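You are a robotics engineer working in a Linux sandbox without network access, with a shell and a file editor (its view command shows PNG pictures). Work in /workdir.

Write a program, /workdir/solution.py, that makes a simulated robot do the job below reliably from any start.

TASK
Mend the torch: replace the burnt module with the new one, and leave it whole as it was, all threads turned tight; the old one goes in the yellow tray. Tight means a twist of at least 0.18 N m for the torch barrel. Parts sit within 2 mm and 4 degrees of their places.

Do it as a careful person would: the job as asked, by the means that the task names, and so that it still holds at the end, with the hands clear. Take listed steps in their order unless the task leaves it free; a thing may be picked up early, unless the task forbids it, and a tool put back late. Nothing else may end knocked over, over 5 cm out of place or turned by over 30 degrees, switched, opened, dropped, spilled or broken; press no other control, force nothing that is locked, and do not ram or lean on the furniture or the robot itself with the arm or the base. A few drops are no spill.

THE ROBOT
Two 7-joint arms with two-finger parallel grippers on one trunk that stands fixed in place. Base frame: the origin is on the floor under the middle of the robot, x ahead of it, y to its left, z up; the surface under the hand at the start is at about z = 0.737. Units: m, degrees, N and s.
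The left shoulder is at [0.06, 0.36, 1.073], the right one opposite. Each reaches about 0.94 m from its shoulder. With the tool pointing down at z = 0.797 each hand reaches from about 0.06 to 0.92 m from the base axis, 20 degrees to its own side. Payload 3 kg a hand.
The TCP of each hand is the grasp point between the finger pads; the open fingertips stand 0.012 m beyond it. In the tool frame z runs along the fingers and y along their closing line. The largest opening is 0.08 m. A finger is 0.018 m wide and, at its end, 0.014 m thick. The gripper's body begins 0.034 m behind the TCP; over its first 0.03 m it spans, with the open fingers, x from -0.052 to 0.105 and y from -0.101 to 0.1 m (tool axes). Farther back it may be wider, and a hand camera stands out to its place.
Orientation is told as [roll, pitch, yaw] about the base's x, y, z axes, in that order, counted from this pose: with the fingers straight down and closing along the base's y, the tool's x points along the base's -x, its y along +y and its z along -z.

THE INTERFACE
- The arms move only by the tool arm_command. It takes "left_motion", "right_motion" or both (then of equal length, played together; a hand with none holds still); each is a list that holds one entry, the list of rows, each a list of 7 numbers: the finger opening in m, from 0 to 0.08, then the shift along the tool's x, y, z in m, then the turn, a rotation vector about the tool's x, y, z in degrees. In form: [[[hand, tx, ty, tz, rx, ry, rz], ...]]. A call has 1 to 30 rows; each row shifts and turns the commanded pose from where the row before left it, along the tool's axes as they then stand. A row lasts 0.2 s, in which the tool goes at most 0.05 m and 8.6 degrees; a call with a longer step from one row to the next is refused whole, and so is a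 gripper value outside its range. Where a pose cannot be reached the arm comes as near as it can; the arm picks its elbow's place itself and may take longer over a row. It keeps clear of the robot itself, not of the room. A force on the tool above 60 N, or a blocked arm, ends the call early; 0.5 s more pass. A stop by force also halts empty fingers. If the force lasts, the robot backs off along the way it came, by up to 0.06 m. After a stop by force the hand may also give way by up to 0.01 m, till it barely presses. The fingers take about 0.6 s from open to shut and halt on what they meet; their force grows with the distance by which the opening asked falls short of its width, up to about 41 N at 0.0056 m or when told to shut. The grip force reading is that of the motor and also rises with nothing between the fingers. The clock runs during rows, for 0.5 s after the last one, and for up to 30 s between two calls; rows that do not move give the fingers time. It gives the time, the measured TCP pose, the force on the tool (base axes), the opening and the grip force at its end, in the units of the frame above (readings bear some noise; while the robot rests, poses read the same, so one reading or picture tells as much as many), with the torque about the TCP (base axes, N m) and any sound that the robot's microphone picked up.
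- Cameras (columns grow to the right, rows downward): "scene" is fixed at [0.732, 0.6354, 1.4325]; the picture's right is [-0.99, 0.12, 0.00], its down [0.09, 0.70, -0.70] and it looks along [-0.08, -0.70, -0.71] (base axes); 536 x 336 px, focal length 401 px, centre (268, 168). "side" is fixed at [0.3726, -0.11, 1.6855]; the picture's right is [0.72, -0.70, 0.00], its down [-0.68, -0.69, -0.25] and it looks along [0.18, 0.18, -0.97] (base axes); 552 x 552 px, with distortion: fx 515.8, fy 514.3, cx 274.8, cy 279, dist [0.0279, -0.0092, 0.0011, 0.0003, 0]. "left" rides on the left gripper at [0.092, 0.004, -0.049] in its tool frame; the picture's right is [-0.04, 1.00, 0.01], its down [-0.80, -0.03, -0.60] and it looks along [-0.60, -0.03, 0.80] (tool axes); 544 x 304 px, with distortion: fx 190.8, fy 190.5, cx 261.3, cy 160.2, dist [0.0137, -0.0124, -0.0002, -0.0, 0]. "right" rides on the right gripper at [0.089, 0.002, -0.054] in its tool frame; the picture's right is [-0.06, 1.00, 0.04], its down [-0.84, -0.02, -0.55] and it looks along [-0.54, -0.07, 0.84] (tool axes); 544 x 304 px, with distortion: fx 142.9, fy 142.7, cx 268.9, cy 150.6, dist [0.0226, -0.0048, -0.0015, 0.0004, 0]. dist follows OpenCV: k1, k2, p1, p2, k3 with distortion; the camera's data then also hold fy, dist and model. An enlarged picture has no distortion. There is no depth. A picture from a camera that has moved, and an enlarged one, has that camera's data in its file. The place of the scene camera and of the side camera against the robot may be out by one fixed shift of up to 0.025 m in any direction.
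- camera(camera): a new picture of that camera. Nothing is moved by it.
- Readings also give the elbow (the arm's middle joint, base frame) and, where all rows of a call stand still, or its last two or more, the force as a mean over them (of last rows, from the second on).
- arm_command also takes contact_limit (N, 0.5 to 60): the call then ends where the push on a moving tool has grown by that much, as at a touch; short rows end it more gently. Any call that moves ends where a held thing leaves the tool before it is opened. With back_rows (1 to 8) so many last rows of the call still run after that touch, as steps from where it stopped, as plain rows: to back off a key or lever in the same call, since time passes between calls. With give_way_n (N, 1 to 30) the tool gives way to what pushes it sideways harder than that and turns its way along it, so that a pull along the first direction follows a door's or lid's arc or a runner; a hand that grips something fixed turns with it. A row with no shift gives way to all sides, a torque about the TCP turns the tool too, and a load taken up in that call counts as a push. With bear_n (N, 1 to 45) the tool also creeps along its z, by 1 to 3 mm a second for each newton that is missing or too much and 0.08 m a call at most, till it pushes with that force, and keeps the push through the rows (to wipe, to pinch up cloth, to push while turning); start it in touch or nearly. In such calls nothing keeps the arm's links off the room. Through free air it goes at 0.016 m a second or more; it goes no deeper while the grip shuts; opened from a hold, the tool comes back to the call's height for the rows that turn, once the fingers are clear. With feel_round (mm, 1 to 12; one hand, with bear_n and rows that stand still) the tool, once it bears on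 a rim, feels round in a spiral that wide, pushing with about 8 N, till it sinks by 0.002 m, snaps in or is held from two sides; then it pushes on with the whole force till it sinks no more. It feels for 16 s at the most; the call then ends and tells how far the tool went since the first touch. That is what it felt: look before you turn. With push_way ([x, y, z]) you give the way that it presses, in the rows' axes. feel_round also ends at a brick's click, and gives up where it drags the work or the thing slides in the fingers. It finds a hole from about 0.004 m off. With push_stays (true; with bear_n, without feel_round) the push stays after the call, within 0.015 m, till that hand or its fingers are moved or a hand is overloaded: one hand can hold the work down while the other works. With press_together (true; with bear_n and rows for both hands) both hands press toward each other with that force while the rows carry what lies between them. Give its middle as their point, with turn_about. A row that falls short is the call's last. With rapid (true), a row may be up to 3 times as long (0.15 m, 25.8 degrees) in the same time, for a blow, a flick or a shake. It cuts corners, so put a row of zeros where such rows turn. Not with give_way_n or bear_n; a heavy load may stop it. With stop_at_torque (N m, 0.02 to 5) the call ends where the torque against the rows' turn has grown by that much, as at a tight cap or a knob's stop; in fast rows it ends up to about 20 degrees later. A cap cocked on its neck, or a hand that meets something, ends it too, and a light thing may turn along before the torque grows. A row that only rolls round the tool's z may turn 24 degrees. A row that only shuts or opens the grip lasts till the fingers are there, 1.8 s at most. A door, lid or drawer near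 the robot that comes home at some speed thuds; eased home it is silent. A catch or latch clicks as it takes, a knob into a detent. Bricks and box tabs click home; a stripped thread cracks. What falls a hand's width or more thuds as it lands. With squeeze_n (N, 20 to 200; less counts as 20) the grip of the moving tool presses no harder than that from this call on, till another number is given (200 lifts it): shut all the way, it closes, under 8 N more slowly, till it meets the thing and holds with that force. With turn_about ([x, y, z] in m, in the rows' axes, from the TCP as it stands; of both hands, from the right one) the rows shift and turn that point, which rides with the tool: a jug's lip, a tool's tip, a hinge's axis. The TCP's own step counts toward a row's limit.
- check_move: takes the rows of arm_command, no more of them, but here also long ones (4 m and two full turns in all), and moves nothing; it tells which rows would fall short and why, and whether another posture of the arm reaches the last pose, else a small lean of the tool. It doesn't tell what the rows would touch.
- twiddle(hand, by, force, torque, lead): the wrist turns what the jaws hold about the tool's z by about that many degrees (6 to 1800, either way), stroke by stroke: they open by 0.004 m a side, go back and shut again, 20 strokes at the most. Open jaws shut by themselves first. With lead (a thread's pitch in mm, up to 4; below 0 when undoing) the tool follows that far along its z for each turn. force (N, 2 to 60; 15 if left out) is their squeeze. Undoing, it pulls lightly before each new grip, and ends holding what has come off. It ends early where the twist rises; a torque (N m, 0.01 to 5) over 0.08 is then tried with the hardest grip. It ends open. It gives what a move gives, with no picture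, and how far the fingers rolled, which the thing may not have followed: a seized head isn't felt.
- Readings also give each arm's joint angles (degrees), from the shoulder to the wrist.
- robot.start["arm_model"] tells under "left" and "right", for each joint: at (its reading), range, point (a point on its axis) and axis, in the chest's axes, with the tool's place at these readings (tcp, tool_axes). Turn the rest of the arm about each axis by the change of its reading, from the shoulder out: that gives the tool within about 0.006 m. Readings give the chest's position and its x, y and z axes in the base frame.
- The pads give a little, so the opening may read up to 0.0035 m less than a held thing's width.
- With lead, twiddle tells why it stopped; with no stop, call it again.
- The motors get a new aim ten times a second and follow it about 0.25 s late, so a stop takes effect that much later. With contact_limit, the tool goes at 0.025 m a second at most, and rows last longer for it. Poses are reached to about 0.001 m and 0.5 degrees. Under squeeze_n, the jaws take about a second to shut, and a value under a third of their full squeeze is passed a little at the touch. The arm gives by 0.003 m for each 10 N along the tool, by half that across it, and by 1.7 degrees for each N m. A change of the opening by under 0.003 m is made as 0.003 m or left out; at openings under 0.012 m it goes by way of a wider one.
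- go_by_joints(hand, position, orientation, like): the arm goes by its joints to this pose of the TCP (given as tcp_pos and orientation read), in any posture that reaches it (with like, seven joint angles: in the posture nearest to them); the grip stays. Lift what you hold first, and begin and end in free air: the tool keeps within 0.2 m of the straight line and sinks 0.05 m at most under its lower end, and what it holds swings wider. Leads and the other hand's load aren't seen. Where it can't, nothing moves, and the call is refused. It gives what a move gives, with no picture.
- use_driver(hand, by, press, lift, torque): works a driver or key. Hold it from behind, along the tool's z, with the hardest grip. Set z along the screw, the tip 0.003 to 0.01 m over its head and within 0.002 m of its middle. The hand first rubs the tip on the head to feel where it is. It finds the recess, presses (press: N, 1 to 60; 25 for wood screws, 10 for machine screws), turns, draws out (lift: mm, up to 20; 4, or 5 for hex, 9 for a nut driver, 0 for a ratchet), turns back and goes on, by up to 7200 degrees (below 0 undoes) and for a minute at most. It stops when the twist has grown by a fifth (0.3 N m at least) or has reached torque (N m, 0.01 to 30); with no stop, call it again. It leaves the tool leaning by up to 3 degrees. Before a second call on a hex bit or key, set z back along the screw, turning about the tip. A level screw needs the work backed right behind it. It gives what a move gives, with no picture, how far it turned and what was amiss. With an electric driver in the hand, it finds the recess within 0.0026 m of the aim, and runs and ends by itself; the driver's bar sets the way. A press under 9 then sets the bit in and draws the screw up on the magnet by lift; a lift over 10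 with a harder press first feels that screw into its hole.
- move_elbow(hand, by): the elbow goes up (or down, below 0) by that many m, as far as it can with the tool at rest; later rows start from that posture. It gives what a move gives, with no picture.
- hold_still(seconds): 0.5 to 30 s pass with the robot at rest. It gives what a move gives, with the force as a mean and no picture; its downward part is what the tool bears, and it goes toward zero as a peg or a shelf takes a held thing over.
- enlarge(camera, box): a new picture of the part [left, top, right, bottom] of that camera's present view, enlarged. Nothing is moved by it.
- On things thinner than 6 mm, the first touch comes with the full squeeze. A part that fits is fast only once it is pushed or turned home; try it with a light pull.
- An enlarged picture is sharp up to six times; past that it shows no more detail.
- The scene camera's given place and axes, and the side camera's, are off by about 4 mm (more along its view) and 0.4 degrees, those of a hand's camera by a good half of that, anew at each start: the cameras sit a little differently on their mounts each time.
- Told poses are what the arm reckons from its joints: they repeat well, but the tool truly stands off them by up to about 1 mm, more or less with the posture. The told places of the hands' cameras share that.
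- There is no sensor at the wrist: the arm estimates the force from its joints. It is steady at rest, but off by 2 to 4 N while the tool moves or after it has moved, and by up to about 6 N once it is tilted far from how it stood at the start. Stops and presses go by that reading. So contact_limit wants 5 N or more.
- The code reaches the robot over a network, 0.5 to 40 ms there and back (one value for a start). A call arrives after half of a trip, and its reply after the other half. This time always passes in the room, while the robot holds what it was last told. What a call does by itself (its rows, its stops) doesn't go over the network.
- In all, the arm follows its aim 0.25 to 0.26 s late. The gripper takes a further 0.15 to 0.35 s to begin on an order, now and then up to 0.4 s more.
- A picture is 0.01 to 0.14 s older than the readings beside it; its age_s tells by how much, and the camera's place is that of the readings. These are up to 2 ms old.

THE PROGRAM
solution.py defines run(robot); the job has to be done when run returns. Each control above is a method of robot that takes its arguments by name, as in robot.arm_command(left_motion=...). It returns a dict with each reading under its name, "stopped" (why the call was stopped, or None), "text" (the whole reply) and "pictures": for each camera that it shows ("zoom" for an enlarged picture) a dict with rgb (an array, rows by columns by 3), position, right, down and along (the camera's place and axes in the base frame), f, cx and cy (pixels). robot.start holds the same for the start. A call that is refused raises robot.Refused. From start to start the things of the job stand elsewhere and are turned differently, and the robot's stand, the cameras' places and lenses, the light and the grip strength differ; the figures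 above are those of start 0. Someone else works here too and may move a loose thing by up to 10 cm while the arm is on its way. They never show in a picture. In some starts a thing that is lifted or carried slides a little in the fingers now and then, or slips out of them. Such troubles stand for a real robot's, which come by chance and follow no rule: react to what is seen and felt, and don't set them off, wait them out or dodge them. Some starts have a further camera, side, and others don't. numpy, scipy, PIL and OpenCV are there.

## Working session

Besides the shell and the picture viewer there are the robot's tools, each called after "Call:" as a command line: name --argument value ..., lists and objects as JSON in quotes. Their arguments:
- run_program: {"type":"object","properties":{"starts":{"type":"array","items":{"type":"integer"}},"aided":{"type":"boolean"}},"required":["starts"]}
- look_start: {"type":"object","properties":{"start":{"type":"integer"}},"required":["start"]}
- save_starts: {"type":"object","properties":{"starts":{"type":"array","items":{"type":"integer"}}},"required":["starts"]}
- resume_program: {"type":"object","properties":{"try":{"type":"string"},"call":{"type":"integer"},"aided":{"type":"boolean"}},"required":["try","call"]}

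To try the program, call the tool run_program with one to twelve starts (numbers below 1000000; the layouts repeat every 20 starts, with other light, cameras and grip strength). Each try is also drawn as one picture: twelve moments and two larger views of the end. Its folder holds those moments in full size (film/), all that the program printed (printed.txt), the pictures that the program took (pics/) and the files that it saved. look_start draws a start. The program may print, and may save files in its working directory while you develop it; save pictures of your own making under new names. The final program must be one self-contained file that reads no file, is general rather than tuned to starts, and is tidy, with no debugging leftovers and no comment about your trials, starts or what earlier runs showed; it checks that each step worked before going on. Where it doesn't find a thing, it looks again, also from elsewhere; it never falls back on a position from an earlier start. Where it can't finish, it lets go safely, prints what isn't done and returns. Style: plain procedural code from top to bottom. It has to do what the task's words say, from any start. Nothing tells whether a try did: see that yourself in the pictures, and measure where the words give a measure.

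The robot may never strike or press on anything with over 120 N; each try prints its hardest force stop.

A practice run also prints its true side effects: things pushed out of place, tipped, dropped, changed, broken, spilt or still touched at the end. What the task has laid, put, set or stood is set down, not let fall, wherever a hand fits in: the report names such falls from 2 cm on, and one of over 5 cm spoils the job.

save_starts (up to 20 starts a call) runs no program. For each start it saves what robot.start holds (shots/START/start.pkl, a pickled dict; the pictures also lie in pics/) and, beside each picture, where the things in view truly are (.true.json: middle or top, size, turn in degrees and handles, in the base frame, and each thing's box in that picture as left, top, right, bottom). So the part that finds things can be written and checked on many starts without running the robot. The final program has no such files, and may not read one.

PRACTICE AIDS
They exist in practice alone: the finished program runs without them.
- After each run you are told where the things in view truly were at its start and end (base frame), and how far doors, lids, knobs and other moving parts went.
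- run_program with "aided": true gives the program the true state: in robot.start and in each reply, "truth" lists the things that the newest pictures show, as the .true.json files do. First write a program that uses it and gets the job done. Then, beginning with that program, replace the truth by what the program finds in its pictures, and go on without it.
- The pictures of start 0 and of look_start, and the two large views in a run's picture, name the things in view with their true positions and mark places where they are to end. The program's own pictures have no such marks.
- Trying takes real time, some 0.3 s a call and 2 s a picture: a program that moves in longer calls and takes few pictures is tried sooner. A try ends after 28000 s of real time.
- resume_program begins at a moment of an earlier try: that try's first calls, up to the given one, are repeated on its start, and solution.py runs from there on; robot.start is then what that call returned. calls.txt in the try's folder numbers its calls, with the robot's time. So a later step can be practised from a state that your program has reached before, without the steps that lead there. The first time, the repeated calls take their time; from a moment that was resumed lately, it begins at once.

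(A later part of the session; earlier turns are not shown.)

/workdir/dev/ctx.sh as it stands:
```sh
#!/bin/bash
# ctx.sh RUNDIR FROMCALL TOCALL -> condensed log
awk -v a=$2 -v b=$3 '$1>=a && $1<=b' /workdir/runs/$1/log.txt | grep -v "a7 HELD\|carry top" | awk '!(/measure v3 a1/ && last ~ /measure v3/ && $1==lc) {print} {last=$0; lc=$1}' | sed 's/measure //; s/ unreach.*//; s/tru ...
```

Call:
run_program --starts '[67,68,69,70,71,72,73,74,75,76,77,78]' --aided true

```text
start 67: the program ran to its end; ended at 551 s after 326 calls; force stops 0; side effects: none; picture: runs/041_start67/film.png
truly, at the start (base frame, m): new module middle [0.644, -0.107, 0.762], turned 35.0 degrees; torch reflector middle [0.684, 0.091, 0.829], turned -97.0 degrees; torch lens middle [0.684, 0.091, 0.847], turned -97.0 degrees; torch barrel middle [0.684, 0.091, 0.824], turned -97.0 degrees; burnt module middle [0.684, 0.091, 0.809], turned -97.0 degrees; yellow tray top [0.554, -0.093, 0.751], turned 86.0 degrees; flat brown box lid flap middle [0.629, -0.292, 0.748], turned to 0.0 degrees (shut 90.0, open 0.0); yellow tray middle [0.554, -0.093, 0.758], turned 86.0 degrees; flat brown box lid middle [0.618, -0.385, 0.748], turned to 0.0 degrees (shut 90.0, open 0.0); flat brown box left lid wing middle [0.511, -0.369, 0.748], turned to 0.0 degrees (shut 90.0, open 0.0); tumbler middle [0.558, 0.177, 0.793], turned 6.0 degrees; red lock peg middle [0.652, 0.463, 0.768], turned -97.0 degrees; wire middle [0.659, 0.546, 0.838], turned to 0.0 degrees (shut 0.0, open 80.0); flat brown box right lid wing middle [0.726, -0.394, 0.748], turned to 0.0 degrees (shut 90.0, open 0.0); plastic cup middle [0.846, -0.326, 0.812], turned 73.0 degrees; thick yellow wire middle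 [0.654, 0.491, 0.777], turned -97.0 degrees
truly, at the end (base frame, m): new module middle [0.684, 0.091, 0.809], turned 34.0 degrees; torch reflector middle [0.684, 0.092, 0.829], turned -174.0 degrees; torch lens middle [0.684, 0.092, 0.847], turned -177.0 degrees; torch barrel middle [0.684, 0.091, 0.824], turned -59.0 degrees; burnt module middle [0.554, -0.094, 0.766], turned -106.0 degrees; yellow tray top [0.554, -0.093, 0.751], turned 86.0 degrees; leaflet middle [0.851, 0.03, 0.879], turned -91.0 degrees; torch case middle [0.684, 0.091, 0.778], turned -96.0 degrees; tumbler middle [0.558, 0.177, 0.793], turned 6.0 degrees; flat brown box left side middle [0.478, -0.571, 0.748], turned to 0.0 degrees (shut 90.0, open 0.0); yellow tray middle [0.554, -0.093, 0.758], turned 86.0 degrees; flat brown box left front ear middle [0.466, -0.676, 0.748], turned to -0.0 degrees (shut 90.0, open 0.0); flat brown box left back ear middle [0.49, -0.469, 0.748], turned to 0.0 degrees (shut 90.0, open 0.0); flat brown box middle [0.595, -0.585, 0.748], turned -7.0 degrees; flat brown box left lid wing middle [0.511, -0.369, 0.748], turned to 0.0 degrees (shut 90.0, open 0.0)
truly, parts that move: flat brown box lid flap turns from 90 (shut) to 0 (open) degrees: 0 at the start, 0 to 0 on the way, 0 at the end; flat brown box lid turns from 90 (shut) to 0 (open) degrees: 0 at the start, 0 to 0 on the way, 0 at the end; flat brown box left lid wing turns from 90 (shut) to 0 (open) degrees: 0 at the start, 0 to 0 on the way, 0 at the end; wire turns from 0 (shut) to 80 (open) degrees: 0 at the start, 0 to 0 on the way, 0 at the end; flat brown box right lid wing turns from 90 (shut) to 0 (open) degrees: 0 at the start, 0 to 0 on the way, 0 at the end; wire turns from 0 (shut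) to 80 (open) degrees: 0 at the start, 0 to 0 on the way, 0 at the end; wire turns from 0 (shut) to 80 (open) degrees: 0 at the start, 0 to 0 on the way, 0 at the end; wire turns from 0 (shut) to 80 (open) degrees: 0 at the start, 0 to 0 on the way, 0 at the end
The torch is mended and the burnt module is in the tray.

start 68: the program ran to its end; ended at 480 s after 296 calls; force stops 0; side effects: none; picture: runs/041_start68/film.png
truly, at the start (base frame, m): new module middle [0.431, -0.017, 0.76], turned 180.0 degrees; torch reflector middle [0.442, 0.073, 0.823], turned -89.0 degrees; torch lens middle [0.442, 0.073, 0.84], turned -89.0 degrees; torch barrel middle [0.442, 0.073, 0.819], turned -89.0 degrees; burnt module middle [0.442, 0.073, 0.804], turned -89.0 degrees; yellow tray top [0.327, -0.071, 0.751], turned -44.0 degrees; leaflet middle [0.709, 0.042, 0.879], turned -92.0 degrees; tumbler middle [0.612, -0.284, 0.793], turned -13.0 degrees; wire middle [0.365, 0.464, 0.839], turned to -0.0 degrees (shut 0.0, open 80.0); torch case middle [0.442, 0.073, 0.776], turned -89.0 degrees; flat brown box lid flap middle [0.438, -0.314, 0.748], turned to 0.0 degrees (shut 90.0, open 0.0); wire middle [0.364, 0.464, 0.815], turned to -0.0 degrees (shut 0.0, open 80.0); wire middle [0.365, 0.493, 0.839], turned to -0.0 degrees (shut 0.0, open 80.0); flat brown box right lid wing middle [0.547, -0.404, 0.748], turned to 0.0 degrees (shut 90.0, open 0.0); red lock peg middle [0.363, 0.436, 0.768], turned -89.0 degrees; wire middle [0.364, 0.493, 0.815], turned to -0.0 degrees (shut 0.0, open 80.0)
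truly, at the end (base frame, m): new module middle [0.442, 0.073, 0.804], turned -105.0 degrees; torch reflector middle [0.442, 0.073, 0.823], turned -60.0 degrees; torch lens middle [0.442, 0.074, 0.84], turned -60.0 degrees; torch barrel middle [0.442, 0.073, 0.819], turned 30.0 degrees; burnt module middle [0.326, -0.07, 0.764], turned 158.0 degrees; yellow tray top [0.327, -0.071, 0.751], turned -44.0 degrees; torch case middle [0.442, 0.073, 0.776], turned -89.0 degrees; leaflet middle [0.709, 0.042, 0.879], turned -92.0 degrees; flat brown box left side middle [0.323, -0.611, 0.748], turned to 0.0 degrees (shut 90.0, open 0.0); flat brown box left back ear middle [0.322, -0.508, 0.748], turned to 0.0 degrees (shut 90.0, open 0.0); yellow tray middle [0.327, -0.071, 0.757], turned -44.0 degrees; flat brown box middle [0.441, -0.609, 0.748], turned 1.0 degrees; flat brown box back wall middle [0.44, -0.506, 0.748], turned to -0.0 degrees (shut 90.0, open 0.0); flat brown box left lid wing middle [0.33, -0.406, 0.748], turned to 0.0 degrees (shut 90.0, open 0.0); flat brown box left front ear middle [0.325, -0.716, 0.748], turned to -0.0 degrees (shut 90.0, open 0.0); flat brown box lid middle [0.439, -0.408, 0.748], turned to 0.0 degrees (shut 90.0, open 0.0)
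truly, parts that move: wire turns from 0 (shut) to 80 (open) degrees: -0 at the start, -0 to -0 on the way, -0 at the end; flat brown box lid flap turns from 90 (shut) to 0 (open) degrees: 0 at the start, 0 to 0 on the way, 0 at the end; wire turns from 0 (shut) to 80 (open) degrees: -0 at the start, -0 to -0 on the way, -0 at the end; wire turns from 0 (shut) to 80 (open) degrees: -0 at the start, -0 to -0 on the way, -0 at the end; flat brown box right lid wing turns from 90 (shut) to 0 (open) degrees: 0 at the start, 0 to 0 on the way, 0 at the end; wire turns from 0 (shut) to 80 (open) degrees: -0 at the start, -0 to -0 on the way, -0 at the end; wire turns from 0 (shut) to 80 (open) degrees: -0 at the start, -0 to -0 on the way, -0 at the end; flat brown box left side turns from 90 (shut) to 0 (open) degrees: 0 at the start, 0 to 0 on the way, 0 at the end
The torch is mended and the burnt module is in the tray.

start 69: the program ran to its end; ended at 497 s after 317 calls; force stops 0; side effects: none; picture: runs/041_start69/film.png
truly, at the start (base frame, m): new module middle [0.493, 0.013, 0.746], turned -25.0 degrees; torch reflector middle [0.583, 0.087, 0.814], turned -85.0 degrees; torch lens middle [0.583, 0.087, 0.832], turned -85.0 degrees; torch barrel middle [0.583, 0.087, 0.811], turned 176.0 degrees; burnt module middle [0.583, 0.087, 0.794], turned -85.0 degrees; yellow tray top [0.565, -0.095, 0.735], turned 48.0 degrees; wire middle [0.478, 0.477, 0.814], turned to -0.0 degrees (shut 0.0, open 80.0); wire middle [0.476, 0.502, 0.814], turned to -0.0 degrees (shut 0.0, open 80.0); wire middle [0.474, 0.527, 0.814], turned to -0.0 degrees (shut 0.0, open 80.0); wire middle [0.476, 0.502, 0.792], turned to 0.0 degrees (shut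 0.0, open 80.0); tumbler middle [0.732, -0.24, 0.777], turned -34.0 degrees; red lock peg middle [0.478, 0.452, 0.75], turned -85.0 degrees; wire middle [0.474, 0.527, 0.792], turned to -0.0 degrees (shut 0.0, open 80.0); wire middle [0.472, 0.553, 0.814], turned to -0.0 degrees (shut 0.0, open 80.0); thick yellow wire middle [0.477, 0.477, 0.758], turned -85.0 degrees; thick grey wire middle [0.475, 0.502, 0.758], turned -85.0 degrees
truly, at the end (base frame, m): new module middle [0.583, 0.087, 0.794], turned -66.0 degrees; torch reflector middle [0.582, 0.088, 0.814], turned -101.0 degrees; torch lens middle [0.582, 0.088, 0.832], turned -101.0 degrees; torch barrel middle [0.583, 0.087, 0.81], turned -41.0 degrees; burnt module middle [0.565, -0.096, 0.75], turned -107.0 degrees; yellow tray top [0.565, -0.095, 0.735], turned 48.0 degrees; torch case middle [0.583, 0.087, 0.763], turned -84.0 degrees; leaflet middle [0.788, 0.124, 0.864], turned -93.0 degrees; yellow tray middle [0.565, -0.095, 0.743], turned 48.0 degrees; flat brown box left back ear middle [0.504, -0.5, 0.733], turned to 0.0 degrees (shut 90.0, open 0.0); flat brown box left side middle [0.512, -0.603, 0.733], turned to 0.0 degrees (shut 90.0, open 0.0); flat brown box left lid wing middle [0.505, -0.398, 0.733], turned to 0.0 degrees (shut 90.0, open 0.0); flat brown box left front ear middle [0.521, -0.708, 0.733], turned to -0.0 degrees (shut 90.0, open 0.0)
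truly, parts that move: wire turns from 0 (shut) to 80 (open) degrees: -0 at the start, -0 to -0 on the way, -0 at the end; wire turns from 0 (shut) to 80 (open) degrees: -0 at the start, -0 to -0 on the way, -0 at the end; wire turns from 0 (shut) to 80 (open) degrees: -0 at the start, -0 to -0 on the way, -0 at the end; wire turns from 0 (shut) to 80 (open) degrees: 0 at the start, 0 to 0 on the way, 0 at the end; wire turns from 0 (shut) to 80 (open) degrees: -0 at the start, -0 to -0 on the way, -0 at the end; wire turns from 0 (shut) to 80 (open) degrees: -0 at the start, -0 to -0 on the way, -0 at the end; wire turns from 0 (shut) to 80 (open) degrees: -0 at the start, -0 to -0 on the way, -0 at the end; wire turns from 0 (shut) to 80 (open) degrees: -0 at the start, -0 to -0 on the way, -0 at the end
The torch is mended and the burnt module is in the tray.

start 70: the program ran to its end; ended at 580 s after 349 calls; force stops 0; side effects: none; picture: runs/041_start70/film.png
truly, at the start (base frame, m): new module middle [0.567, 0.014, 0.754], turned -46.0 degrees; torch reflector middle [0.505, 0.154, 0.821], turned -84.0 degrees; torch lens middle [0.505, 0.154, 0.839], turned -84.0 degrees; torch barrel middle [0.505, 0.154, 0.816], turned -84.0 degrees; burnt module middle [0.505, 0.154, 0.801], turned -84.0 degrees; yellow tray top [0.403, 0.05, 0.743], turned 27.0 degrees; tumbler middle [0.475, 0.347, 0.785], turned -75.0 degrees; tea jar middle [0.576, -0.152, 0.79], turned -15.0 degrees; torch case middle [0.505, 0.154, 0.77], turned -84.0 degrees; wire middle [0.391, 0.54, 0.825], turned to -0.0 degrees (shut 0.0, open 80.0); wire middle [0.391, 0.54, 0.802], turned to 0.0 degrees (shut 0.0, open 80.0); yellow tray middle [0.403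, 0.05, 0.75], turned 27.0 degrees; wire middle [0.389, 0.566, 0.825], turned to -0.0 degrees (shut 0.0, open 80.0); red lock peg middle [0.392, 0.513, 0.759], turned -84.0 degrees; wire middle [0.388, 0.566, 0.802], turned to 0.0 degrees (shut 0.0, open 80.0); thick yellow wire middle [0.39, 0.54, 0.767], turned -84.0 degrees
truly, at the end (base frame, m): new module middle [0.505, 0.154, 0.801], turned -82.0 degrees; torch reflector middle [0.505, 0.154, 0.821], turned -95.0 degrees; torch lens middle [0.505, 0.154, 0.839], turned -95.0 degrees; torch barrel middle [0.505, 0.154, 0.816], turned 95.0 degrees; burnt module middle [0.4, 0.051, 0.758], turned 36.0 degrees; yellow tray top [0.403, 0.05, 0.743], turned 27.0 degrees; torch case middle [0.505, 0.154, 0.77], turned -83.0 degrees; leaflet middle [0.737, 0.077, 0.872], turned -76.0 degrees; yellow tray middle [0.403, 0.05, 0.75], turned 27.0 degrees; tumbler middle [0.475, 0.347, 0.785], turned -75.0 degrees; flat brown box left side middle [0.448, -0.537, 0.74], turned to 0.0 degrees (shut 90.0, open 0.0); flat brown box left front ear middle [0.46, -0.642, 0.74], turned to -0.0 degrees (shut 90.0, open 0.0); flat brown box left back ear middle [0.438, -0.435, 0.74], turned to 0.0 degrees (shut 90.0, open 0.0); tea jar middle [0.576, -0.152, 0.79], turned -15.0 degrees; flat brown box middle [0.566, -0.525, 0.74], turned 6.0 degrees; flat brown box front wall middle [0.577, -0.628, 0.74], turned to -0.0 degrees (shut 90.0, open 0.0)
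truly, parts that move: wire turns from 0 (shut) to 80 (open) degrees: -0 at the start, -0 to -0 on the way, -0 at the end; wire turns from 0 (shut) to 80 (open) degrees: 0 at the start, 0 to 0 on the way, 0 at the end; wire turns from 0 (shut) to 80 (open) degrees: -0 at the start, -0 to -0 on the way, -0 at the end; wire turns from 0 (shut) to 80 (open) degrees: 0 at the start, 0 to 0 on the way, 0 at the end; wire turns from 0 (shut) to 80 (open) degrees: -0 at the start, -0 to -0 on the way, -0 at the end; wire turns from 0 (shut) to 80 (open) degrees: 0 at the start, 0 to 0 on the way, 0 at the end; flat brown box left side turns from 90 (shut) to 0 (open) degrees: 0 at the start, 0 to 0 on the way, 0 at the end; flat brown box left front ear turns from 90 (shut) to 0 (open) degrees: -0 at the start, -0 to -0 on the way, -0 at the end
The torch is mended and the burnt module is in the tray.

start 71: the program ran to its end; ended at 498 s after 309 calls; force stops 0; side effects: none; picture: runs/041_start71/film.png
truly, at the start (base frame, m): new module middle [0.464, 0.003, 0.746], turned -26.0 degrees; torch reflector middle [0.516, 0.079, 0.815], turned -84.0 degrees; torch lens middle [0.516, 0.079, 0.833], turned -84.0 degrees; torch barrel middle [0.516, 0.079, 0.81], turned -84.0 degrees; yellow tray top [0.381, -0.042, 0.735], turned 106.0 degrees; wire middle [0.402, 0.46, 0.826], turned to -0.0 degrees (shut 0.0, open 80.0); flat brown box lid flap middle [0.548, -0.307, 0.732], turned to 0.0 degrees (shut 90.0, open 0.0); leaflet middle [0.7, 0.119, 0.863], turned -88.0 degrees; torch case middle [0.516, 0.079, 0.763], turned -84.0 degrees; wire middle [0.402, 0.46, 0.801], turned to -0.0 degrees (shut 0.0, open 80.0); wire middle [0.399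, 0.489, 0.826], turned to -0.0 degrees (shut 0.0, open 80.0); yellow tray middle [0.381, -0.042, 0.743], turned 106.0 degrees; red lock peg middle [0.403, 0.431, 0.753], turned -84.0 degrees; wire middle [0.398, 0.489, 0.801], turned to -0.0 degrees (shut 0.0, open 80.0); wire middle [0.396, 0.518, 0.826], turned to -0.0 degrees (shut 0.0, open 80.0); thick yellow wire middle [0.4, 0.46, 0.762], turned -84.0 degrees
truly, at the end (base frame, m): new module middle [0.516, 0.079, 0.794], turned -73.0 degrees; torch reflector middle [0.516, 0.079, 0.815], turned -112.0 degrees; torch lens middle [0.516, 0.079, 0.833], turned -112.0 degrees; torch barrel middle [0.516, 0.079, 0.81], turned -50.0 degrees; burnt module middle [0.384, -0.045, 0.75], turned -86.0 degrees; yellow tray top [0.382, -0.043, 0.735], turned 106.0 degrees; torch case middle [0.516, 0.079, 0.763], turned -83.0 degrees; leaflet middle [0.7, 0.119, 0.863], turned -88.0 degrees; yellow tray middle [0.382, -0.043, 0.743], turned 106.0 degrees; flat brown box left back ear middle [0.452, -0.511, 0.732], turned to 0.0 degrees (shut 90.0, open 0.0); flat brown box left side middle [0.462, -0.613, 0.732], turned to 0.0 degrees (shut 90.0, open 0.0); flat brown box left lid wing middle [0.45, -0.409, 0.732], turned to 0.0 degrees (shut 90.0, open 0.0); flat brown box left front ear middle [0.474, -0.718, 0.732], turned to -0.0 degrees (shut 90.0, open 0.0); flat brown box back wall middle [0.569, -0.497, 0.732], turned to -0.0 degrees (shut 90.0, open 0.0); flat brown box middle [0.58, -0.6, 0.732], turned 6.0 degrees
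truly, parts that move: wire turns from 0 (shut) to 80 (open) degrees: -0 at the start, -0 to -0 on the way, -0 at the end; flat brown box lid flap turns from 90 (shut) to 0 (open) degrees: 0 at the start, 0 to 0 on the way, 0 at the end; wire turns from 0 (shut) to 80 (open) degrees: -0 at the start, -0 to -0 on the way, -0 at the end; wire turns from 0 (shut) to 80 (open) degrees: -0 at the start, -0 to -0 on the way, -0 at the end; wire turns from 0 (shut) to 80 (open) degrees: -0 at the start, -0 to -0 on the way, -0 at the end; wire turns from 0 (shut) to 80 (open) degrees: -0 at the start, -0 to -0 on the way, -0 at the end; wire turns from 0 (shut) to 80 (open) degrees: -0 at the start, -0 to -0 on the way, -0 at the end; flat brown box left back ear turns from 90 (shut) to 0 (open) degrees: 0 at the start, 0 to 0 on the way, 0 at the end
The torch is mended and the burnt module is in the tray.

start 72: the program ran to its end; ended at 525 s after 313 calls; force stops 0; side effects: none; picture: runs/041_start72/film.png
truly, at the start (base frame, m): new module middle [0.288, 0.059, 0.745], turned 120.0 degrees; torch reflector middle [0.445, 0.007, 0.805], turned -90.0 degrees; torch lens middle [0.445, 0.007, 0.821], turned -90.0 degrees; torch barrel middle [0.445, 0.007, 0.801], turned -90.0 degrees; yellow tray top [0.492, -0.102, 0.736], turned -175.0 degrees; wire middle [0.371, 0.401, 0.822], turned to -0.0 degrees (shut 0.0, open 80.0); yellow tray middle [0.492, -0.102, 0.744], turned -175.0 degrees; leaflet middle [0.675, -0.016, 0.865], turned -93.0 degrees; wire middle [0.371, 0.428, 0.822], turned to -0.0 degrees (shut 0.0, open 80.0); wire middle [0.37, 0.401, 0.799], turned to -0.0 degrees (shut 0.0, open 80.0); wire middle [0.371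, 0.456, 0.822], turned to -0.0 degrees (shut 0.0, open 80.0); red lock peg middle [0.369, 0.373, 0.753], turned -90.0 degrees; torch case middle [0.445, 0.007, 0.76], turned -90.0 degrees; thick yellow wire middle [0.369, 0.401, 0.762], turned -90.0 degrees; wire middle [0.371, 0.483, 0.822], turned to -0.0 degrees (shut 0.0, open 80.0); flat brown box lid flap middle [0.436, -0.38, 0.734], turned to 0.0 degrees (shut 90.0, open 0.0)
truly, at the end (base frame, m): new module middle [0.444, 0.007, 0.787], turned 124.0 degrees; torch reflector middle [0.444, 0.007, 0.805], turned -85.0 degrees; torch lens middle [0.444, 0.007, 0.821], turned -85.0 degrees; torch barrel middle [0.445, 0.007, 0.801], turned -15.0 degrees; burnt module middle [0.496, -0.104, 0.75], turned -1.0 degrees; yellow tray top [0.492, -0.102, 0.736], turned -175.0 degrees; torch case middle [0.445, 0.007, 0.76], turned -89.0 degrees; leaflet middle [0.675, -0.016, 0.865], turned -93.0 degrees; yellow tray middle [0.492, -0.102, 0.744], turned -175.0 degrees; flat brown box left back ear middle [0.319, -0.572, 0.734], turned to 0.0 degrees (shut 90.0, open 0.0); flat brown box back wall middle [0.437, -0.571, 0.734], turned to -0.0 degrees (shut 90.0, open 0.0); flat brown box left lid wing middle [0.328, -0.471, 0.734], turned to 0.0 degrees (shut 90.0, open 0.0); flat brown box lid middle [0.436, -0.473, 0.734], turned to 0.0 degrees (shut 90.0, open 0.0); flat brown box left side middle [0.319, -0.675, 0.734], turned to 0.0 degrees (shut 90.0, open 0.0); flat brown box middle [0.437, -0.675, 0.734], turned 0.0 degrees; flat brown box right back ear middle [0.555, -0.572, 0.734], turned to 0.0 degrees (shut 90.0, open 0.0)
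truly, parts that move: wire turns from 0 (shut) to 80 (open) degrees: -0 at the start, -0 to -0 on the way, -0 at the end; wire turns from 0 (shut) to 80 (open) degrees: -0 at the start, -0 to -0 on the way, -0 at the end; wire turns from 0 (shut) to 80 (open) degrees: -0 at the start, -0 to -0 on the way, -0 at the end; wire turns from 0 (shut) to 80 (open) degrees: -0 at the start, -0 to -0 on the way, -0 at the end; wire turns from 0 (shut) to 80 (open) degrees: -0 at the start, -0 to -0 on the way, -0 at the end; flat brown box lid flap turns from 90 (shut) to 0 (open) degrees: 0 at the start, 0 to 0 on the way, 0 at the end; wire turns from 0 (shut) to 80 (open) degrees: -0 at the start, -0 to -0 on the way, -0 at the end; flat brown box back wall turns from 90 (shut) to 0 (open) degrees: -0 at the start, -0 to -0 on the way, -0 at the end
The torch is mended and the burnt module is in the tray.

start 73: the program ran to its end; ended at 2137 s after 1266 calls; force stops 1, the hardest at 66 N; side effects: hl case tipped; hl case was pushed out of place; picture: runs/041_start73/film.png
truly, at the start (base frame, m): new module middle [0.316, -0.109, 0.762], turned 145.0 degrees; torch reflector middle [0.44, 0.042, 0.831], turned -95.0 degrees; torch lens middle [0.44, 0.042, 0.849], turned -95.0 degrees; torch barrel middle [0.44, 0.042, 0.827], turned -95.0 degrees; burnt module middle [0.44, 0.042, 0.811], turned -95.0 degrees; yellow tray top [0.442, -0.125, 0.751], turned 131.0 degrees; leaflet middle [0.697, 0.0, 0.88], turned -100.0 degrees; torch case middle [0.44, 0.042, 0.779], turned -95.0 degrees; red lock peg middle [0.399, 0.411, 0.769], turned -95.0 degrees; flat brown box right lid wing middle [0.495, -0.442, 0.749], turned to 0.0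 degrees (shut 90.0, open 0.0); flat brown box lid flap middle [0.395, -0.342, 0.749], turned to 0.0 degrees (shut 90.0, open 0.0); yellow tray middle [0.442, -0.125, 0.759], turned 131.0 degrees; flat brown box lid middle [0.387, -0.435, 0.749], turned to 0.0 degrees (shut 90.0, open 0.0); flat brown box right back ear middle [0.495, -0.544, 0.749], turned to 0.0 degrees (shut 90.0, open 0.0); thick black wire middle [0.408, 0.525, 0.778], turned -95.0 degrees
truly, at the end (base frame, m): new module middle [0.316, -0.109, 0.762], turned 145.0 degrees; torch reflector middle [0.263, 0.074, 0.774], turned -105.0 degrees; torch lens middle [0.245, 0.079, 0.774], turned -105.0 degrees; torch barrel middle [0.267, 0.073, 0.777], turned -105.0 degrees; burnt module middle [0.285, 0.068, 0.775], turned -102.0 degrees; yellow tray top [0.442, -0.125, 0.751], turned 131.0 degrees; torch case middle [0.319, 0.059, 0.777], turned -105.0 degrees; flat brown box back wall middle [0.378, -0.533, 0.749], turned to -0.0 degrees (shut 90.0, open 0.0); flat brown box middle [0.369, -0.636, 0.749], turned -5.0 degrees; leaflet middle [0.697, 0.0, 0.88], turned -100.0 degrees; yellow tray middle [0.442, -0.125, 0.759], turned 131.0 degrees; flat brown box left back ear middle [0.26, -0.523, 0.749], turned to 0.0 degrees (shut 90.0, open 0.0); flat brown box lid middle [0.387, -0.435, 0.749], turned to 0.0 degrees (shut 90.0, open 0.0); flat brown box left side middle [0.251, -0.625, 0.749], turned to 0.0 degrees (shut 90.0, open 0.0); flat brown box right back ear middle [0.495, -0.544, 0.749], turned to 0.0 degrees (shut 90.0, open 0.0); flat brown box right side middle [0.486, -0.646, 0.749], turned to 0.0 degrees (shut 90.0, open 0.0)
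truly, parts that move: flat brown box right lid wing turns from 90 (shut) to 0 (open) degrees: 0 at the start, 0 to 0 on the way, 0 at the end; flat brown box lid flap turns from 90 (shut) to 0 (open) degrees: 0 at the start, 0 to 0 on the way, 0 at the end; flat brown box lid turns from 90 (shut) to 0 (open) degrees: 0 at the start, 0 to 0 on the way, 0 at the end; flat brown box right back ear turns from 90 (shut) to 0 (open) degrees: 0 at the start, 0 to 0 on the way, 0 at the end; flat brown box back wall turns from 90 (shut) to 0 (open) degrees: -0 at the start, -0 to -0 on the way, -0 at the end; flat brown box left back ear turns from 90 (shut) to 0 (open) degrees: 0 at the start, 0 to 0 on the way, 0 at the end; flat brown box left side turns from 90 (shut) to 0 (open) degrees: 0 at the start, 0 to 0 on the way, 0 at the end; flat brown box right side turns from 90 (shut) to 0 (open) degrees: 0 at the start, 0 to 0 on the way, 0 at the end
Trouble: stopped in row 9 (left hand): the force on the tool passed its limit a
Trouble: the barrel was not found
Trouble: the lens was not found
Trouble: the lens was not found
Trouble: the lens was not found
Trouble: the lens was not found
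Trouble: the lens was not found
Trouble: the lens was not found
Trouble: the lens was not found
Trouble: the lens was not found
Not done: the torch is not closed tight over the new module.
Not done: the new module was not seen in its place.
Not done: the reflector was not seen in its place.
Not done: the lens was not seen in its place.
Not done: the burnt module was not seen in the tray.

start 74: the program ran to its end; ended at 486 s after 313 calls; force stops 0; side effects: none; picture: runs/041_start74/film.png
truly, at the start (base frame, m): new module middle [0.552, -0.092, 0.746], turned -45.0 degrees; torch reflector middle [0.534, 0.092, 0.807], turned -88.0 degrees; torch lens middle [0.534, 0.092, 0.823], turned -88.0 degrees; torch barrel middle [0.534, 0.092, 0.803], turned -88.0 degrees; burnt module middle [0.534, 0.092, 0.789], turned -88.0 degrees; yellow tray top [0.48, -0.084, 0.737], turned 83.0 degrees; green tea tin middle [0.556, 0.253, 0.788], turned -172.0 degrees; torch case middle [0.534, 0.092, 0.761], turned -88.0 degrees; yellow tray middle [0.48, -0.084, 0.744], turned 83.0 degrees; flat brown box lid flap middle [0.541, -0.294, 0.735], turned to 0.0 degrees (shut 90.0, open 0.0); wire middle [0.445, 0.48, 0.828], turned to -0.0 degrees (shut 0.0, open 80.0); wire middle [0.444, 0.48, 0.803], turned to -0.0 degrees (shut 0.0, open 80.0); red lock peg middle [0.443, 0.451, 0.755], turned -88.0 degrees; leaflet middle [0.794, -0.009, 0.866], turned -83.0 degrees; thick yellow wire middle [0.443, 0.48, 0.765], turned -88.0 degrees; flat brown box lid middle [0.545, -0.388, 0.735], turned to 0.0 degrees (shut 90.0, open 0.0)
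truly, at the end (base frame, m): new module middle [0.534, 0.093, 0.789], turned -59.0 degrees; torch reflector middle [0.534, 0.093, 0.807], turned -93.0 degrees; torch lens middle [0.534, 0.093, 0.823], turned -92.0 degrees; torch barrel middle [0.534, 0.092, 0.803], turned 126.0 degrees; burnt module middle [0.48, -0.086, 0.75], turned -109.0 degrees; yellow tray top [0.48, -0.084, 0.737], turned 83.0 degrees; torch case middle [0.534, 0.092, 0.761], turned -87.0 degrees; green tea tin middle [0.556, 0.253, 0.788], turned -172.0 degrees; leaflet middle [0.794, -0.009, 0.866], turned -83.0 degrees; yellow tray middle [0.48, -0.084, 0.744], turned 83.0 degrees; flat brown box left side middle [0.436, -0.594, 0.735], turned to 0.0 degrees (shut 90.0, open 0.0); flat brown box left back ear middle [0.431, -0.492, 0.735], turned to 0.0 degrees (shut 90.0, open 0.0); flat brown box left front ear middle [0.44, -0.699, 0.735], turned to -0.0 degrees (shut 90.0, open 0.0); flat brown box left lid wing middle [0.436, -0.39, 0.735], turned to 0.0 degrees (shut 90.0, open 0.0); flat brown box middle [0.554, -0.589, 0.735], turned 2.0 degrees; flat brown box back wall middle [0.549, -0.486, 0.735], turned to -0.0 degrees (shut 90.0, open 0.0)
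truly, parts that move: flat brown box lid flap turns from 90 (shut) to 0 (open) degrees: 0 at the start, 0 to 0 on the way, 0 at the end; wire turns from 0 (shut) to 80 (open) degrees: -0 at the start, -0 to -0 on the way, -0 at the end; wire turns from 0 (shut) to 80 (open) degrees: -0 at the start, -0 to -0 on the way, -0 at the end; flat brown box lid turns from 90 (shut) to 0 (open) degrees: 0 at the start, 0 to 0 on the way, 0 at the end; flat brown box left side turns from 90 (shut) to 0 (open) degrees: 0 at the start, 0 to 0 on the way, 0 at the end; flat brown box left back ear turns from 90 (shut) to 0 (open) degrees: 0 at the start, 0 to 0 on the way, 0 at the end; flat brown box left lid wing turns from 90 (shut) to 0 (open) degrees: 0 at the start, 0 to 0 on the way, 0 at the end; flat brown box back wall turns from 90 (shut) to 0 (open) degrees: -0 at the start, -0 to -0 on the way, -0 at the end
The torch is mended and the burnt module is in the tray.

start 75: the program ran to its end; ended at 522 s after 312 calls; force stops 0; side effects: none; picture: runs/041_start75/film.png
truly, at the start (base frame, m): new module middle [0.538, 0.248, 0.751], turned -160.0 degrees; torch reflector middle [0.51, 0.138, 0.81], turned -84.0 degrees; torch lens middle [0.51, 0.138, 0.826], turned -84.0 degrees; torch barrel middle [0.51, 0.138, 0.808], turned 171.0 degrees; yellow tray top [0.386, -0.057, 0.741], turned 99.0 degrees; leaflet middle [0.731, 0.093, 0.87], turned -81.0 degrees; flat brown box lid flap middle [0.541, -0.248, 0.739], turned to 0.0 degrees (shut 90.0, open 0.0); green tea tin middle [0.868, -0.231, 0.792], turned -62.0 degrees; torch case middle [0.51, 0.138, 0.765], turned -84.0 degrees; red lock peg middle [0.398, 0.496, 0.758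], turned -84.0 degrees; flat brown box right lid wing middle [0.658, -0.327, 0.739], turned to 0.0 degrees (shut 90.0, open 0.0); thick yellow wire middle [0.394, 0.523, 0.767], turned -84.0 degrees; flat brown box lid middle [0.551, -0.341, 0.739], turned to 0.0 degrees (shut 90.0, open 0.0); thick grey wire middle [0.391, 0.549, 0.767], turned -84.0 degrees; yellow tray middle [0.386, -0.057, 0.748], turned 99.0 degrees; thick orange wire middle [0.388, 0.576, 0.767], turned -84.0 degrees
truly, at the end (base frame, m): new module middle [0.511, 0.138, 0.793], turned 155.0 degrees; torch reflector middle [0.511, 0.138, 0.81], turned -85.0 degrees; torch lens middle [0.511, 0.138, 0.826], turned -85.0 degrees; torch barrel middle [0.511, 0.138, 0.806], turned 165.0 degrees; burnt module middle [0.389, -0.055, 0.754], turned -92.0 degrees; yellow tray top [0.386, -0.057, 0.741], turned 99.0 degrees; torch case middle [0.511, 0.138, 0.765], turned -83.0 degrees; leaflet middle [0.731, 0.093, 0.87], turned -81.0 degrees; flat brown box left side middle [0.454, -0.553, 0.739], turned to 0.0 degrees (shut 90.0, open 0.0); flat brown box left back ear middle [0.444, -0.451, 0.739], turned to 0.0 degrees (shut 90.0, open 0.0); flat brown box left front ear middle [0.465, -0.658, 0.739], turned to -0.0 degrees (shut 90.0, open 0.0); yellow tray middle [0.386, -0.057, 0.748], turned 99.0 degrees; flat brown box middle [0.572, -0.541, 0.739], turned 6.0 degrees; flat brown box left lid wing middle [0.443, -0.349, 0.739], turned to 0.0 degrees (shut 90.0, open 0.0); flat brown box back wall middle [0.561, -0.438, 0.739], turned to -0.0 degrees (shut 90.0, open 0.0); flat brown box front wall middle [0.582, -0.644, 0.739], turned to -0.0 degrees (shut 90.0, open 0.0)
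truly, parts that move: flat brown box lid flap turns from 90 (shut) to 0 (open) degrees: 0 at the start, 0 to 0 on the way, 0 at the end; flat brown box right lid wing turns from 90 (shut) to 0 (open) degrees: 0 at the start, 0 to 0 on the way, 0 at the end; flat brown box lid turns from 90 (shut) to 0 (open) degrees: 0 at the start, 0 to 0 on the way, 0 at the end; flat brown box left side turns from 90 (shut) to 0 (open) degrees: 0 at the start, 0 to 0 on the way, 0 at the end; flat brown box left back ear turns from 90 (shut) to 0 (open) degrees: 0 at the start, 0 to 0 on the way, 0 at the end; flat brown box left lid wing turns from 90 (shut) to 0 (open) degrees: 0 at the start, 0 to 0 on the way, 0 at the end; flat brown box back wall turns from 90 (shut) to 0 (open) degrees: -0 at the start, -0 to -0 on the way, -0 at the end; flat brown box front wall turns from 90 (shut) to 0 (open) degrees: -0 at the start, -0 to -0 on the way, -0 at the end
The torch is mended and the burnt module is in the tray.

start 76: the program ran to its end; ended at 510 s after 321 calls; force stops 0; side effects: none; picture: runs/041_start76/film.png
truly, at the start (base frame, m): new module middle [0.344, -0.067, 0.757], turned 161.0 degrees; torch reflector middle [0.442, 0.077, 0.817], turned -89.0 degrees; torch lens middle [0.442, 0.077, 0.833], turned -89.0 degrees; torch barrel middle [0.442, 0.077, 0.813], turned -89.0 degrees; yellow tray top [0.482, -0.023, 0.748], turned 179.0 degrees; tea jar middle [0.505, 0.285, 0.795], turned -177.0 degrees; tumbler middle [0.72, -0.338, 0.79], turned -158.0 degrees; leaflet middle [0.688, -0.004, 0.877], turned -96.0 degrees; flat brown box lid flap middle [0.438, -0.31, 0.746], turned to 0.0 degrees (shut 90.0, open 0.0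); flat brown box right lid wing middle [0.548, -0.399, 0.746], turned to 0.0 degrees (shut 90.0, open 0.0); red lock peg middle [0.361, 0.446, 0.764], turned -89.0 degrees; yellow tray middle [0.482, -0.023, 0.755], turned 179.0 degrees; flat brown box lid middle [0.44, -0.403, 0.746], turned to 0.0 degrees (shut 90.0, open 0.0); flat brown box right back ear middle [0.559, -0.5, 0.746], turned to 0.0 degrees (shut 90.0, open 0.0); flat brown box left lid wing middle [0.331, -0.402, 0.746], turned to 0.0 degrees (shut 90.0, open 0.0); torch case middle [0.442, 0.077, 0.772], turned -89.0 degrees
truly, at the end (base frame, m): new module middle [0.442, 0.077, 0.799], turned 170.0 degrees; torch reflector middle [0.443, 0.077, 0.817], turned -85.0 degrees; torch lens middle [0.443, 0.077, 0.833], turned -85.0 degrees; torch barrel middle [0.442, 0.077, 0.813], turned 135.0 degrees; burnt module middle [0.486, -0.025, 0.761], turned -158.0 degrees; yellow tray top [0.482, -0.023, 0.748], turned 179.0 degrees; torch case middle [0.442, 0.077, 0.772], turned -88.0 degrees; yellow tray middle [0.482, -0.023, 0.755], turned 179.0 degrees; leaflet middle [0.688, -0.004, 0.877], turned -96.0 degrees; tea jar middle [0.505, 0.285, 0.795], turned -177.0 degrees; flat brown box left side middle [0.325, -0.607, 0.746], turned to 0.0 degrees (shut 90.0, open 0.0); flat brown box left back ear middle [0.324, -0.504, 0.746], turned to 0.0 degrees (shut 90.0, open 0.0); flat brown box middle [0.443, -0.605, 0.746], turned 1.0 degrees; flat brown box back wall middle [0.441, -0.501, 0.746], turned to -0.0 degrees (shut 90.0, open 0.0); flat brown box left front ear middle [0.327, -0.712, 0.746], turned to -0.0 degrees (shut 90.0, open 0.0); flat brown box left lid wing middle [0.331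, -0.402, 0.746], turned to 0.0 degrees (shut 90.0, open 0.0)
truly, parts that move: flat brown box lid flap turns from 90 (shut) to 0 (open) degrees: 0 at the start, 0 to 0 on the way, 0 at the end; flat brown box right lid wing turns from 90 (shut) to 0 (open) degrees: 0 at the start, 0 to 0 on the way, 0 at the end; flat brown box lid turns from 90 (shut) to 0 (open) degrees: 0 at the start, 0 to 0 on the way, 0 at the end; flat brown box right back ear turns from 90 (shut) to 0 (open) degrees: 0 at the start, 0 to 0 on the way, 0 at the end; flat brown box left lid wing turns from 90 (shut) to 0 (open) degrees: 0 at the start, 0 to 0 on the way, 0 at the end; flat brown box left side turns from 90 (shut) to 0 (open) degrees: 0 at the start, 0 to 0 on the way, 0 at the end; flat brown box left back ear turns from 90 (shut) to 0 (open) degrees: 0 at the start, 0 to 0 on the way, 0 at the end; flat brown box back wall turns from 90 (shut) to 0 (open) degrees: -0 at the start, -0 to -0 on the way, -0 at the end
The torch is mended and the burnt module is in the tray.

start 77: the program ran to its end; ended at 543 s after 330 calls; force stops 0; side effects: none; picture: runs/041_start77/film.png
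truly, at the start (base frame, m): new module middle [0.464, 0.151, 0.748], turned -140.0 degrees; torch reflector middle [0.448, 0.061, 0.813], turned -83.0 degrees; torch lens middle [0.448, 0.061, 0.831], turned -83.0 degrees; torch barrel middle [0.448, 0.061, 0.809], turned -83.0 degrees; yellow tray top [0.418, -0.147, 0.738], turned 146.0 degrees; green vacuum flask middle [0.464, 0.455, 0.849], turned -142.0 degrees; tea jar middle [0.628, -0.246, 0.785], turned -93.0 degrees; wire middle [0.33, 0.444, 0.823], turned to -0.0 degrees (shut 0.0, open 80.0); wire middle [0.33, 0.444, 0.8], turned to -0.0 degrees (shut 0.0, open 80.0); wire middle [0.327, 0.471, 0.823], turned to -0.0 degrees (shut 0.0, open 80.0); red lock peg middle [0.331, 0.416, 0.755], turned -83.0 degrees; wire middle [0.324, 0.498, 0.823], turned to -0.0 degrees (shut 0.0, open 80.0); thick yellow wire middle [0.329, 0.443, 0.764], turned -83.0 degrees; torch case middle [0.448, 0.061, 0.764], turned -83.0 degrees; leaflet middle [0.687, 0.122, 0.867], turned -75.0 degrees; flat brown box lid flap middle [0.482, -0.325, 0.735], turned to 0.0 degrees (shut 90.0, open 0.0)
truly, at the end (base frame, m): new module middle [0.448, 0.061, 0.794], turned -59.0 degrees; torch reflector middle [0.448, 0.062, 0.813], turned -75.0 degrees; torch lens middle [0.449, 0.061, 0.831], turned -76.0 degrees; torch barrel middle [0.448, 0.06, 0.809], turned -80.0 degrees; burnt module middle [0.421, -0.146, 0.752], turned 171.0 degrees; yellow tray top [0.418, -0.147, 0.738], turned 146.0 degrees; torch case middle [0.448, 0.06, 0.764], turned -83.0 degrees; leaflet middle [0.687, 0.122, 0.867], turned -75.0 degrees; flat brown box left back ear middle [0.387, -0.529, 0.735], turned to 0.0 degrees (shut 90.0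, open 0.0); flat brown box left side middle [0.399, -0.631, 0.735], turned to 0.0 degrees (shut 90.0, open 0.0); yellow tray middle [0.418, -0.147, 0.744], turned 146.0 degrees; flat brown box left lid wing middle [0.385, -0.427, 0.735], turned to 0.0 degrees (shut 90.0, open 0.0); flat brown box back wall middle [0.504, -0.515, 0.735], turned to -0.0 degrees (shut 90.0, open 0.0); flat brown box middle [0.516, -0.618, 0.735], turned 7.0 degrees; flat brown box left front ear middle [0.411, -0.736, 0.735], turned to -0.0 degrees (shut 90.0, open 0.0); flat brown box lid middle [0.493, -0.418, 0.735], turned to 0.0 degrees (shut 90.0, open 0.0)
truly, parts that move: wire turns from 0 (shut) to 80 (open) degrees: -0 at the start, -0 to -0 on the way, -0 at the end; wire turns from 0 (shut) to 80 (open) degrees: -0 at the start, -0 to -0 on the way, -0 at the end; wire turns from 0 (shut) to 80 (open) degrees: -0 at the start, -0 to -0 on the way, -0 at the end; wire turns from 0 (shut) to 80 (open) degrees: -0 at the start, -0 to -0 on the way, -0 at the end; flat brown box lid flap turns from 90 (shut) to 0 (open) degrees: 0 at the start, 0 to 0 on the way, 0 at the end; wire turns from 0 (shut) to 80 (open) degrees: -0 at the start, -0 to -0 on the way, -0 at the end; flat brown box left side turns from 90 (shut) to 0 (open) degrees: 0 at the start, 0 to 0 on the way, 0 at the end; flat brown box left lid wing turns from 90 (shut) to 0 (open) degrees: 0 at the start, 0 to 0 on the way, 0 at the end
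The torch is mended and the burnt module is in the tray.

start 78: the program ran to its end; ended at 582 s after 365 calls; force stops 0; side effects: none; picture: runs/041_start78/film.png
truly, at the start (base frame, m): new module middle [0.36, 0.011, 0.746], turned -154.0 degrees; torch reflector middle [0.474, 0.114, 0.813], turned -96.0 degrees; torch lens middle [0.474, 0.114, 0.83], turned -96.0 degrees; torch barrel middle [0.474, 0.114, 0.809], turned 69.0 degrees; yellow tray top [0.462, -0.034, 0.736], turned -69.0 degrees; wire middle [0.435, 0.516, 0.817], turned to 0.0 degrees (shut 0.0, open 80.0); leaflet middle [0.688, 0.08, 0.865], turned -99.0 degrees; wire middle [0.438, 0.542, 0.817], turned to 0.0 degrees (shut 0.0, open 80.0); red lock peg middle [0.435, 0.49, 0.752], turned -96.0 degrees; wire middle [0.443, 0.594, 0.817], turned to 0.0 degrees (shut 0.0, open 80.0); thick yellow wire middle [0.437, 0.516, 0.76], turned -96.0 degrees; yellow tray middle [0.462, -0.034, 0.743], turned -69.0 degrees; thick grey wire middle [0.439, 0.542, 0.76], turned -96.0 degrees; wire middle [0.445, 0.62, 0.817], turned to 0.0 degrees (shut 0.0, open 80.0); flat brown box right lid wing middle [0.526, -0.371, 0.733], turned to 0.0 degrees (shut 90.0, open 0.0); flat brown box lid flap middle [0.427, -0.27, 0.733], turned to 0.0 degrees (shut 90.0, open 0.0)
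truly, at the end (base frame, m): new module middle [0.474, 0.115, 0.793], turned -160.0 degrees; torch reflector middle [0.474, 0.115, 0.813], turned -75.0 degrees; torch lens middle [0.474, 0.115, 0.83], turned -75.0 degrees; torch barrel middle [0.474, 0.114, 0.808], turned 169.0 degrees; burnt module middle [0.465, -0.034, 0.75], turned -71.0 degrees; yellow tray top [0.462, -0.034, 0.736], turned -69.0 degrees; torch case middle [0.474, 0.114, 0.762], turned -95.0 degrees; leaflet middle [0.688, 0.08, 0.865], turned -99.0 degrees; yellow tray middle [0.462, -0.034, 0.743], turned -69.0 degrees; flat brown box middle [0.398, -0.563, 0.733], turned -6.0 degrees; flat brown box left side middle [0.281, -0.552, 0.733], turned to 0.0 degrees (shut 90.0, open 0.0); flat brown box front wall middle [0.388, -0.666, 0.733], turned to -0.0 degrees (shut 90.0, open 0.0); flat brown box back wall middle [0.408, -0.46, 0.733], turned to -0.0 degrees (shut 90.0, open 0.0); flat brown box left back ear middle [0.291, -0.45, 0.733], turned to 0.0 degrees (shut 90.0, open 0.0); flat brown box left front ear middle [0.271, -0.657, 0.733], turned to -0.0 degrees (shut 90.0, open 0.0); flat brown box wall top middle [0.386, -0.691, 0.733], turned to -0.0 degrees (shut 90.0, open 0.0)
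truly, parts that move: wire turns from 0 (shut) to 80 (open) degrees: 0 at the start, 0 to 0 on the way, 0 at the end; wire turns from 0 (shut) to 80 (open) degrees: 0 at the start, 0 to 0 on the way, 0 at the end; wire turns from 0 (shut) to 80 (open) degrees: 0 at the start, 0 to 0 on the way, 0 at the end; wire turns from 0 (shut) to 80 (open) degrees: 0 at the start, 0 to 0 on the way, 0 at the end; flat brown box right lid wing turns from 90 (shut) to 0 (open) degrees: 0 at the start, 0 to 0 on the way, 0 at the end; flat brown box lid flap turns from 90 (shut) to 0 (open) degrees: 0 at the start, 0 to 0 on the way, 0 at the end; flat brown box left back ear turns from 90 (shut) to 0 (open) degrees: 0 at the start, 0 to 0 on the way, 0 at the end; flat brown box right side turns from 90 (shut) to 0 (open) degrees: 0 at the start, 0 to 0 on the way, 0 at the end
Trouble: the barrel is not where it was
The torch is mended and the burnt module is in the tray.
```

```bash
cd /workdir; dev/ctx.sh 041_start73 1 175; sed -n '75,135p' runs/041_start73/calls.txt | tr '\n' ';'
```

```text
  15 p004 sweep barrel 197109x1 [440.0 45.0 90.0]:0.80 [440.0 45.0 70.0]:0.71 [430.0 35.0 55.0]:0.57 
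  18 p005 v1 a1 barrel sup 0.85 at [429.8 44.9 106.1] tilt 0.2 | err [-10.2 2.9 16.1] tt 0 
  21 p006 v1 a1 barrel sup 0.90 at [429.8 32.7 106.4] tilt 0.2 | err [-10.2 -9.3 16.4] tt 0 
  24 p007 v1 a1 barrel sup 0.87 at [440.4 42.2 87.5] tilt 0.3 | err [0.4 0.2 -2.5] tt 0 
  27 p008 v1 a1 barrel sup 0.88 at [439.9 42.1 88.2] tilt 0.1 | err [-0.1 0.1 -1.8] tt 0 
  30 p009 v1 a1 barrel sup 0.87 at [440.6 42.4 89.0] tilt 0.2 | err [0.6 0.4 -1.0] tt 0 
  33 p010 v1 a1 barrel sup 0.92 at [440.5 42.0 89.1] tilt 0.2 | err [0.5 -0.0 -0.9] tt 0 
  36 p011 v1 a1 barrel sup 0.89 at [440.4 42.0 89.2] tilt 0.2 | err [0.4 0.0 -0.8] tt 0 
  36 p011 gauge_torch scale 1.072 table 0.7473 true [0.747, 0.777] seat [440.4 42.1 795.7] mount [-2.0 0.3 -0.9 2.3 2.2 0.2] 
  49 p014 elbow [22.6, -33.5, 17.6, 149.6, 18.2, 76.8, 24.8] None
  65 p020 find_tray {'centre': array([ 0.445, -0.125]), 'yaw': 42, 'support': (0.8872059436886262)} true [[0.442, -0.125, 0.759], 131.0] 
  65 p020 sweep barrel 9002x1 [440.0 42.0 78.0]:0.92 [440.0 42.0 98.0]:0.58 [438.0 72.0 33.0]:0.51 [462.0 64.0 33.0]:0.46 
  71 p023 v3 a1 barrel sup 0.84 at [440.4 42.1 78.9] tilt 0.1 home [-0.0 0.0 -0.1] | err [0.4 0.1 -0.8] tt 0 
  71 p023 sweep new module 22887x1 [315.0 -110.0 15.0]:0.91 [435.0 45.0 76.0]:0.38 [478.0 90.0 15.0]:0.37 [418.0 100.0 15.0]:0.35 
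  79 p026 v3 a1 new module sup 0.86 at [315.5 -109.3 15.3] tilt 0.0 | err [-0.5 -0.3 0.7] tt 0 
  79 p026 trim_map ['barrel', 'optics', 'new module', 'burnt module'] 
  82 p027 v1 a1 barrel sup 0.88 at [440.2 42.0 78.9] tilt 0.1 home [-0.2 -0.1 -0.1] | err [0.2 -0.0 -0.8] tt 0 
  84 p028 v1 a1 barrel sup 0.91 at [440.6 42.2 79.1] tilt 0.1 home [0.2 0.1 0.1] | err [0.6 0.2 -0.6] tt 0 
  94 p028 roll_to (15,) stop False F 3 2 M 0.01 B 50.0 0 C 0 
  99 p028 roll_to (15,) stop False F 2 2 M 0.0 B -165.0 0 C 0 
 103 p028 roll_to (15,) stop False F 1 -1 M -0.07 B -20.0 0 C 0 
 110 p028 roll_to (15,) stop False F 2 -1 M 0.06 B 126.0 0 C 0 
 117 p028 roll_to (15,) stop False F 2 2 M -0.07 B -90.0 1 C 1 
 122 p028 roll_to (15,) stop False F 1 2 M -0.15 B 55.0 0 C 0 
 128 p028 roll_to (15,) stop False F 3 1 M -0.02 B -159.0 0 C 0 
 132 p028 roll_to (15,) stop False F 1 -1 M -0.03 B -15.0 0 C 0 
 135 p030 case_follows False 
 136 p031 v1 a1 HELD barrel sup 0.91 at [440.3 41.6 93.2] tilt 0.1 home [-0.0 -0.5 14.3] | err [0.3 -0.4 -0.4] tt 0 
 136 p031 check_hold in hand [0.2 -0.1 11.8] lean 0.0 
 138 p031 best_pose barrel [321.0 62.0 45.0] [0.0 0.0 -20.0]
 140 p031 STOP row 9 (left hand): the force on the tool passed its limit at 66  [0.3397, 0.0542, 0.8595] [0.5, -0.4, -12.8] [-0.7, 0.1, -3.3]
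 140 p031 PRINT Trouble: row 9 (left hand): the force on the tool passed its limit at 66 N (the readings are from after the stop); the commanded pose is now t
 143 p031 best_pose barrel [321.0 62.0 70.0] [0.0 0.0 -20.0]
 175 p040 find_tray {'centre': array([ 0.445, -0.125]), 'yaw': 42, 'support': (0.8868122377311933)} true [[0.442, -0.125, 0.759], 131.0] 
75 75.6 s arm_command;76 75.6 s enlarge;77 76.3 s arm_command;78 79.7 s arm_command;79 79.7 s enlarge;80 81.0 s arm_command;81 83.8 s arm_command;82 83.8 s enlarge;83 86.5 s arm_command;84 86.5 s enlarge;85 87.4 s arm_command;86 88.1 s arm_command;87 88.9 s arm_command;88 89.8 s arm_command;89 93.1 s arm_command;90 93.9 s arm_command;91 94.6 s arm_command;92 95.4 s arm_command;93 97.0 s arm_command;94 99.5 s arm_command;95 100.7 s arm_command;96 105.0 s arm_command;97 105.8 s arm_command;98 107.2 s arm_command;99 109.8 s arm_command;100 110.7 s arm_command;101 115.0 s arm_command;102 116.7 s arm_command;103 119.2 s arm_command;104 120.6 s arm_command;105 124.9 s arm_command;106 125.7 s arm_command;107 126.4 s arm_command;108 127.1 s arm_command;109 128.8 s arm_command;110 131.3 s arm_command;111 132.7 s arm_command;112 137.1 s arm_command;113 137.8 s arm_command;114 139.3 s arm_command;115 140.1 s arm_command;116 141.7 s arm_command;117 144.5 s arm_command;118 145.4 s arm_command;119 149.7 s arm_command;120 150.5 s arm_command;121 152.1 s arm_command;122 154.7 s arm_command;123 155.6 s arm_command;124 159.9 s arm_command;125 160.7 s arm_command;126 161.4 s arm_command;127 163.1 s arm_command;128 165.6 s arm_command;129 166.8 s arm_command;130 171.1 s arm_command;131 172.9 s arm_command;132 175.5 s arm_command;133 175.5 s enlarge;134 177.1 s arm_command;135 177.1 s enlarge;
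```

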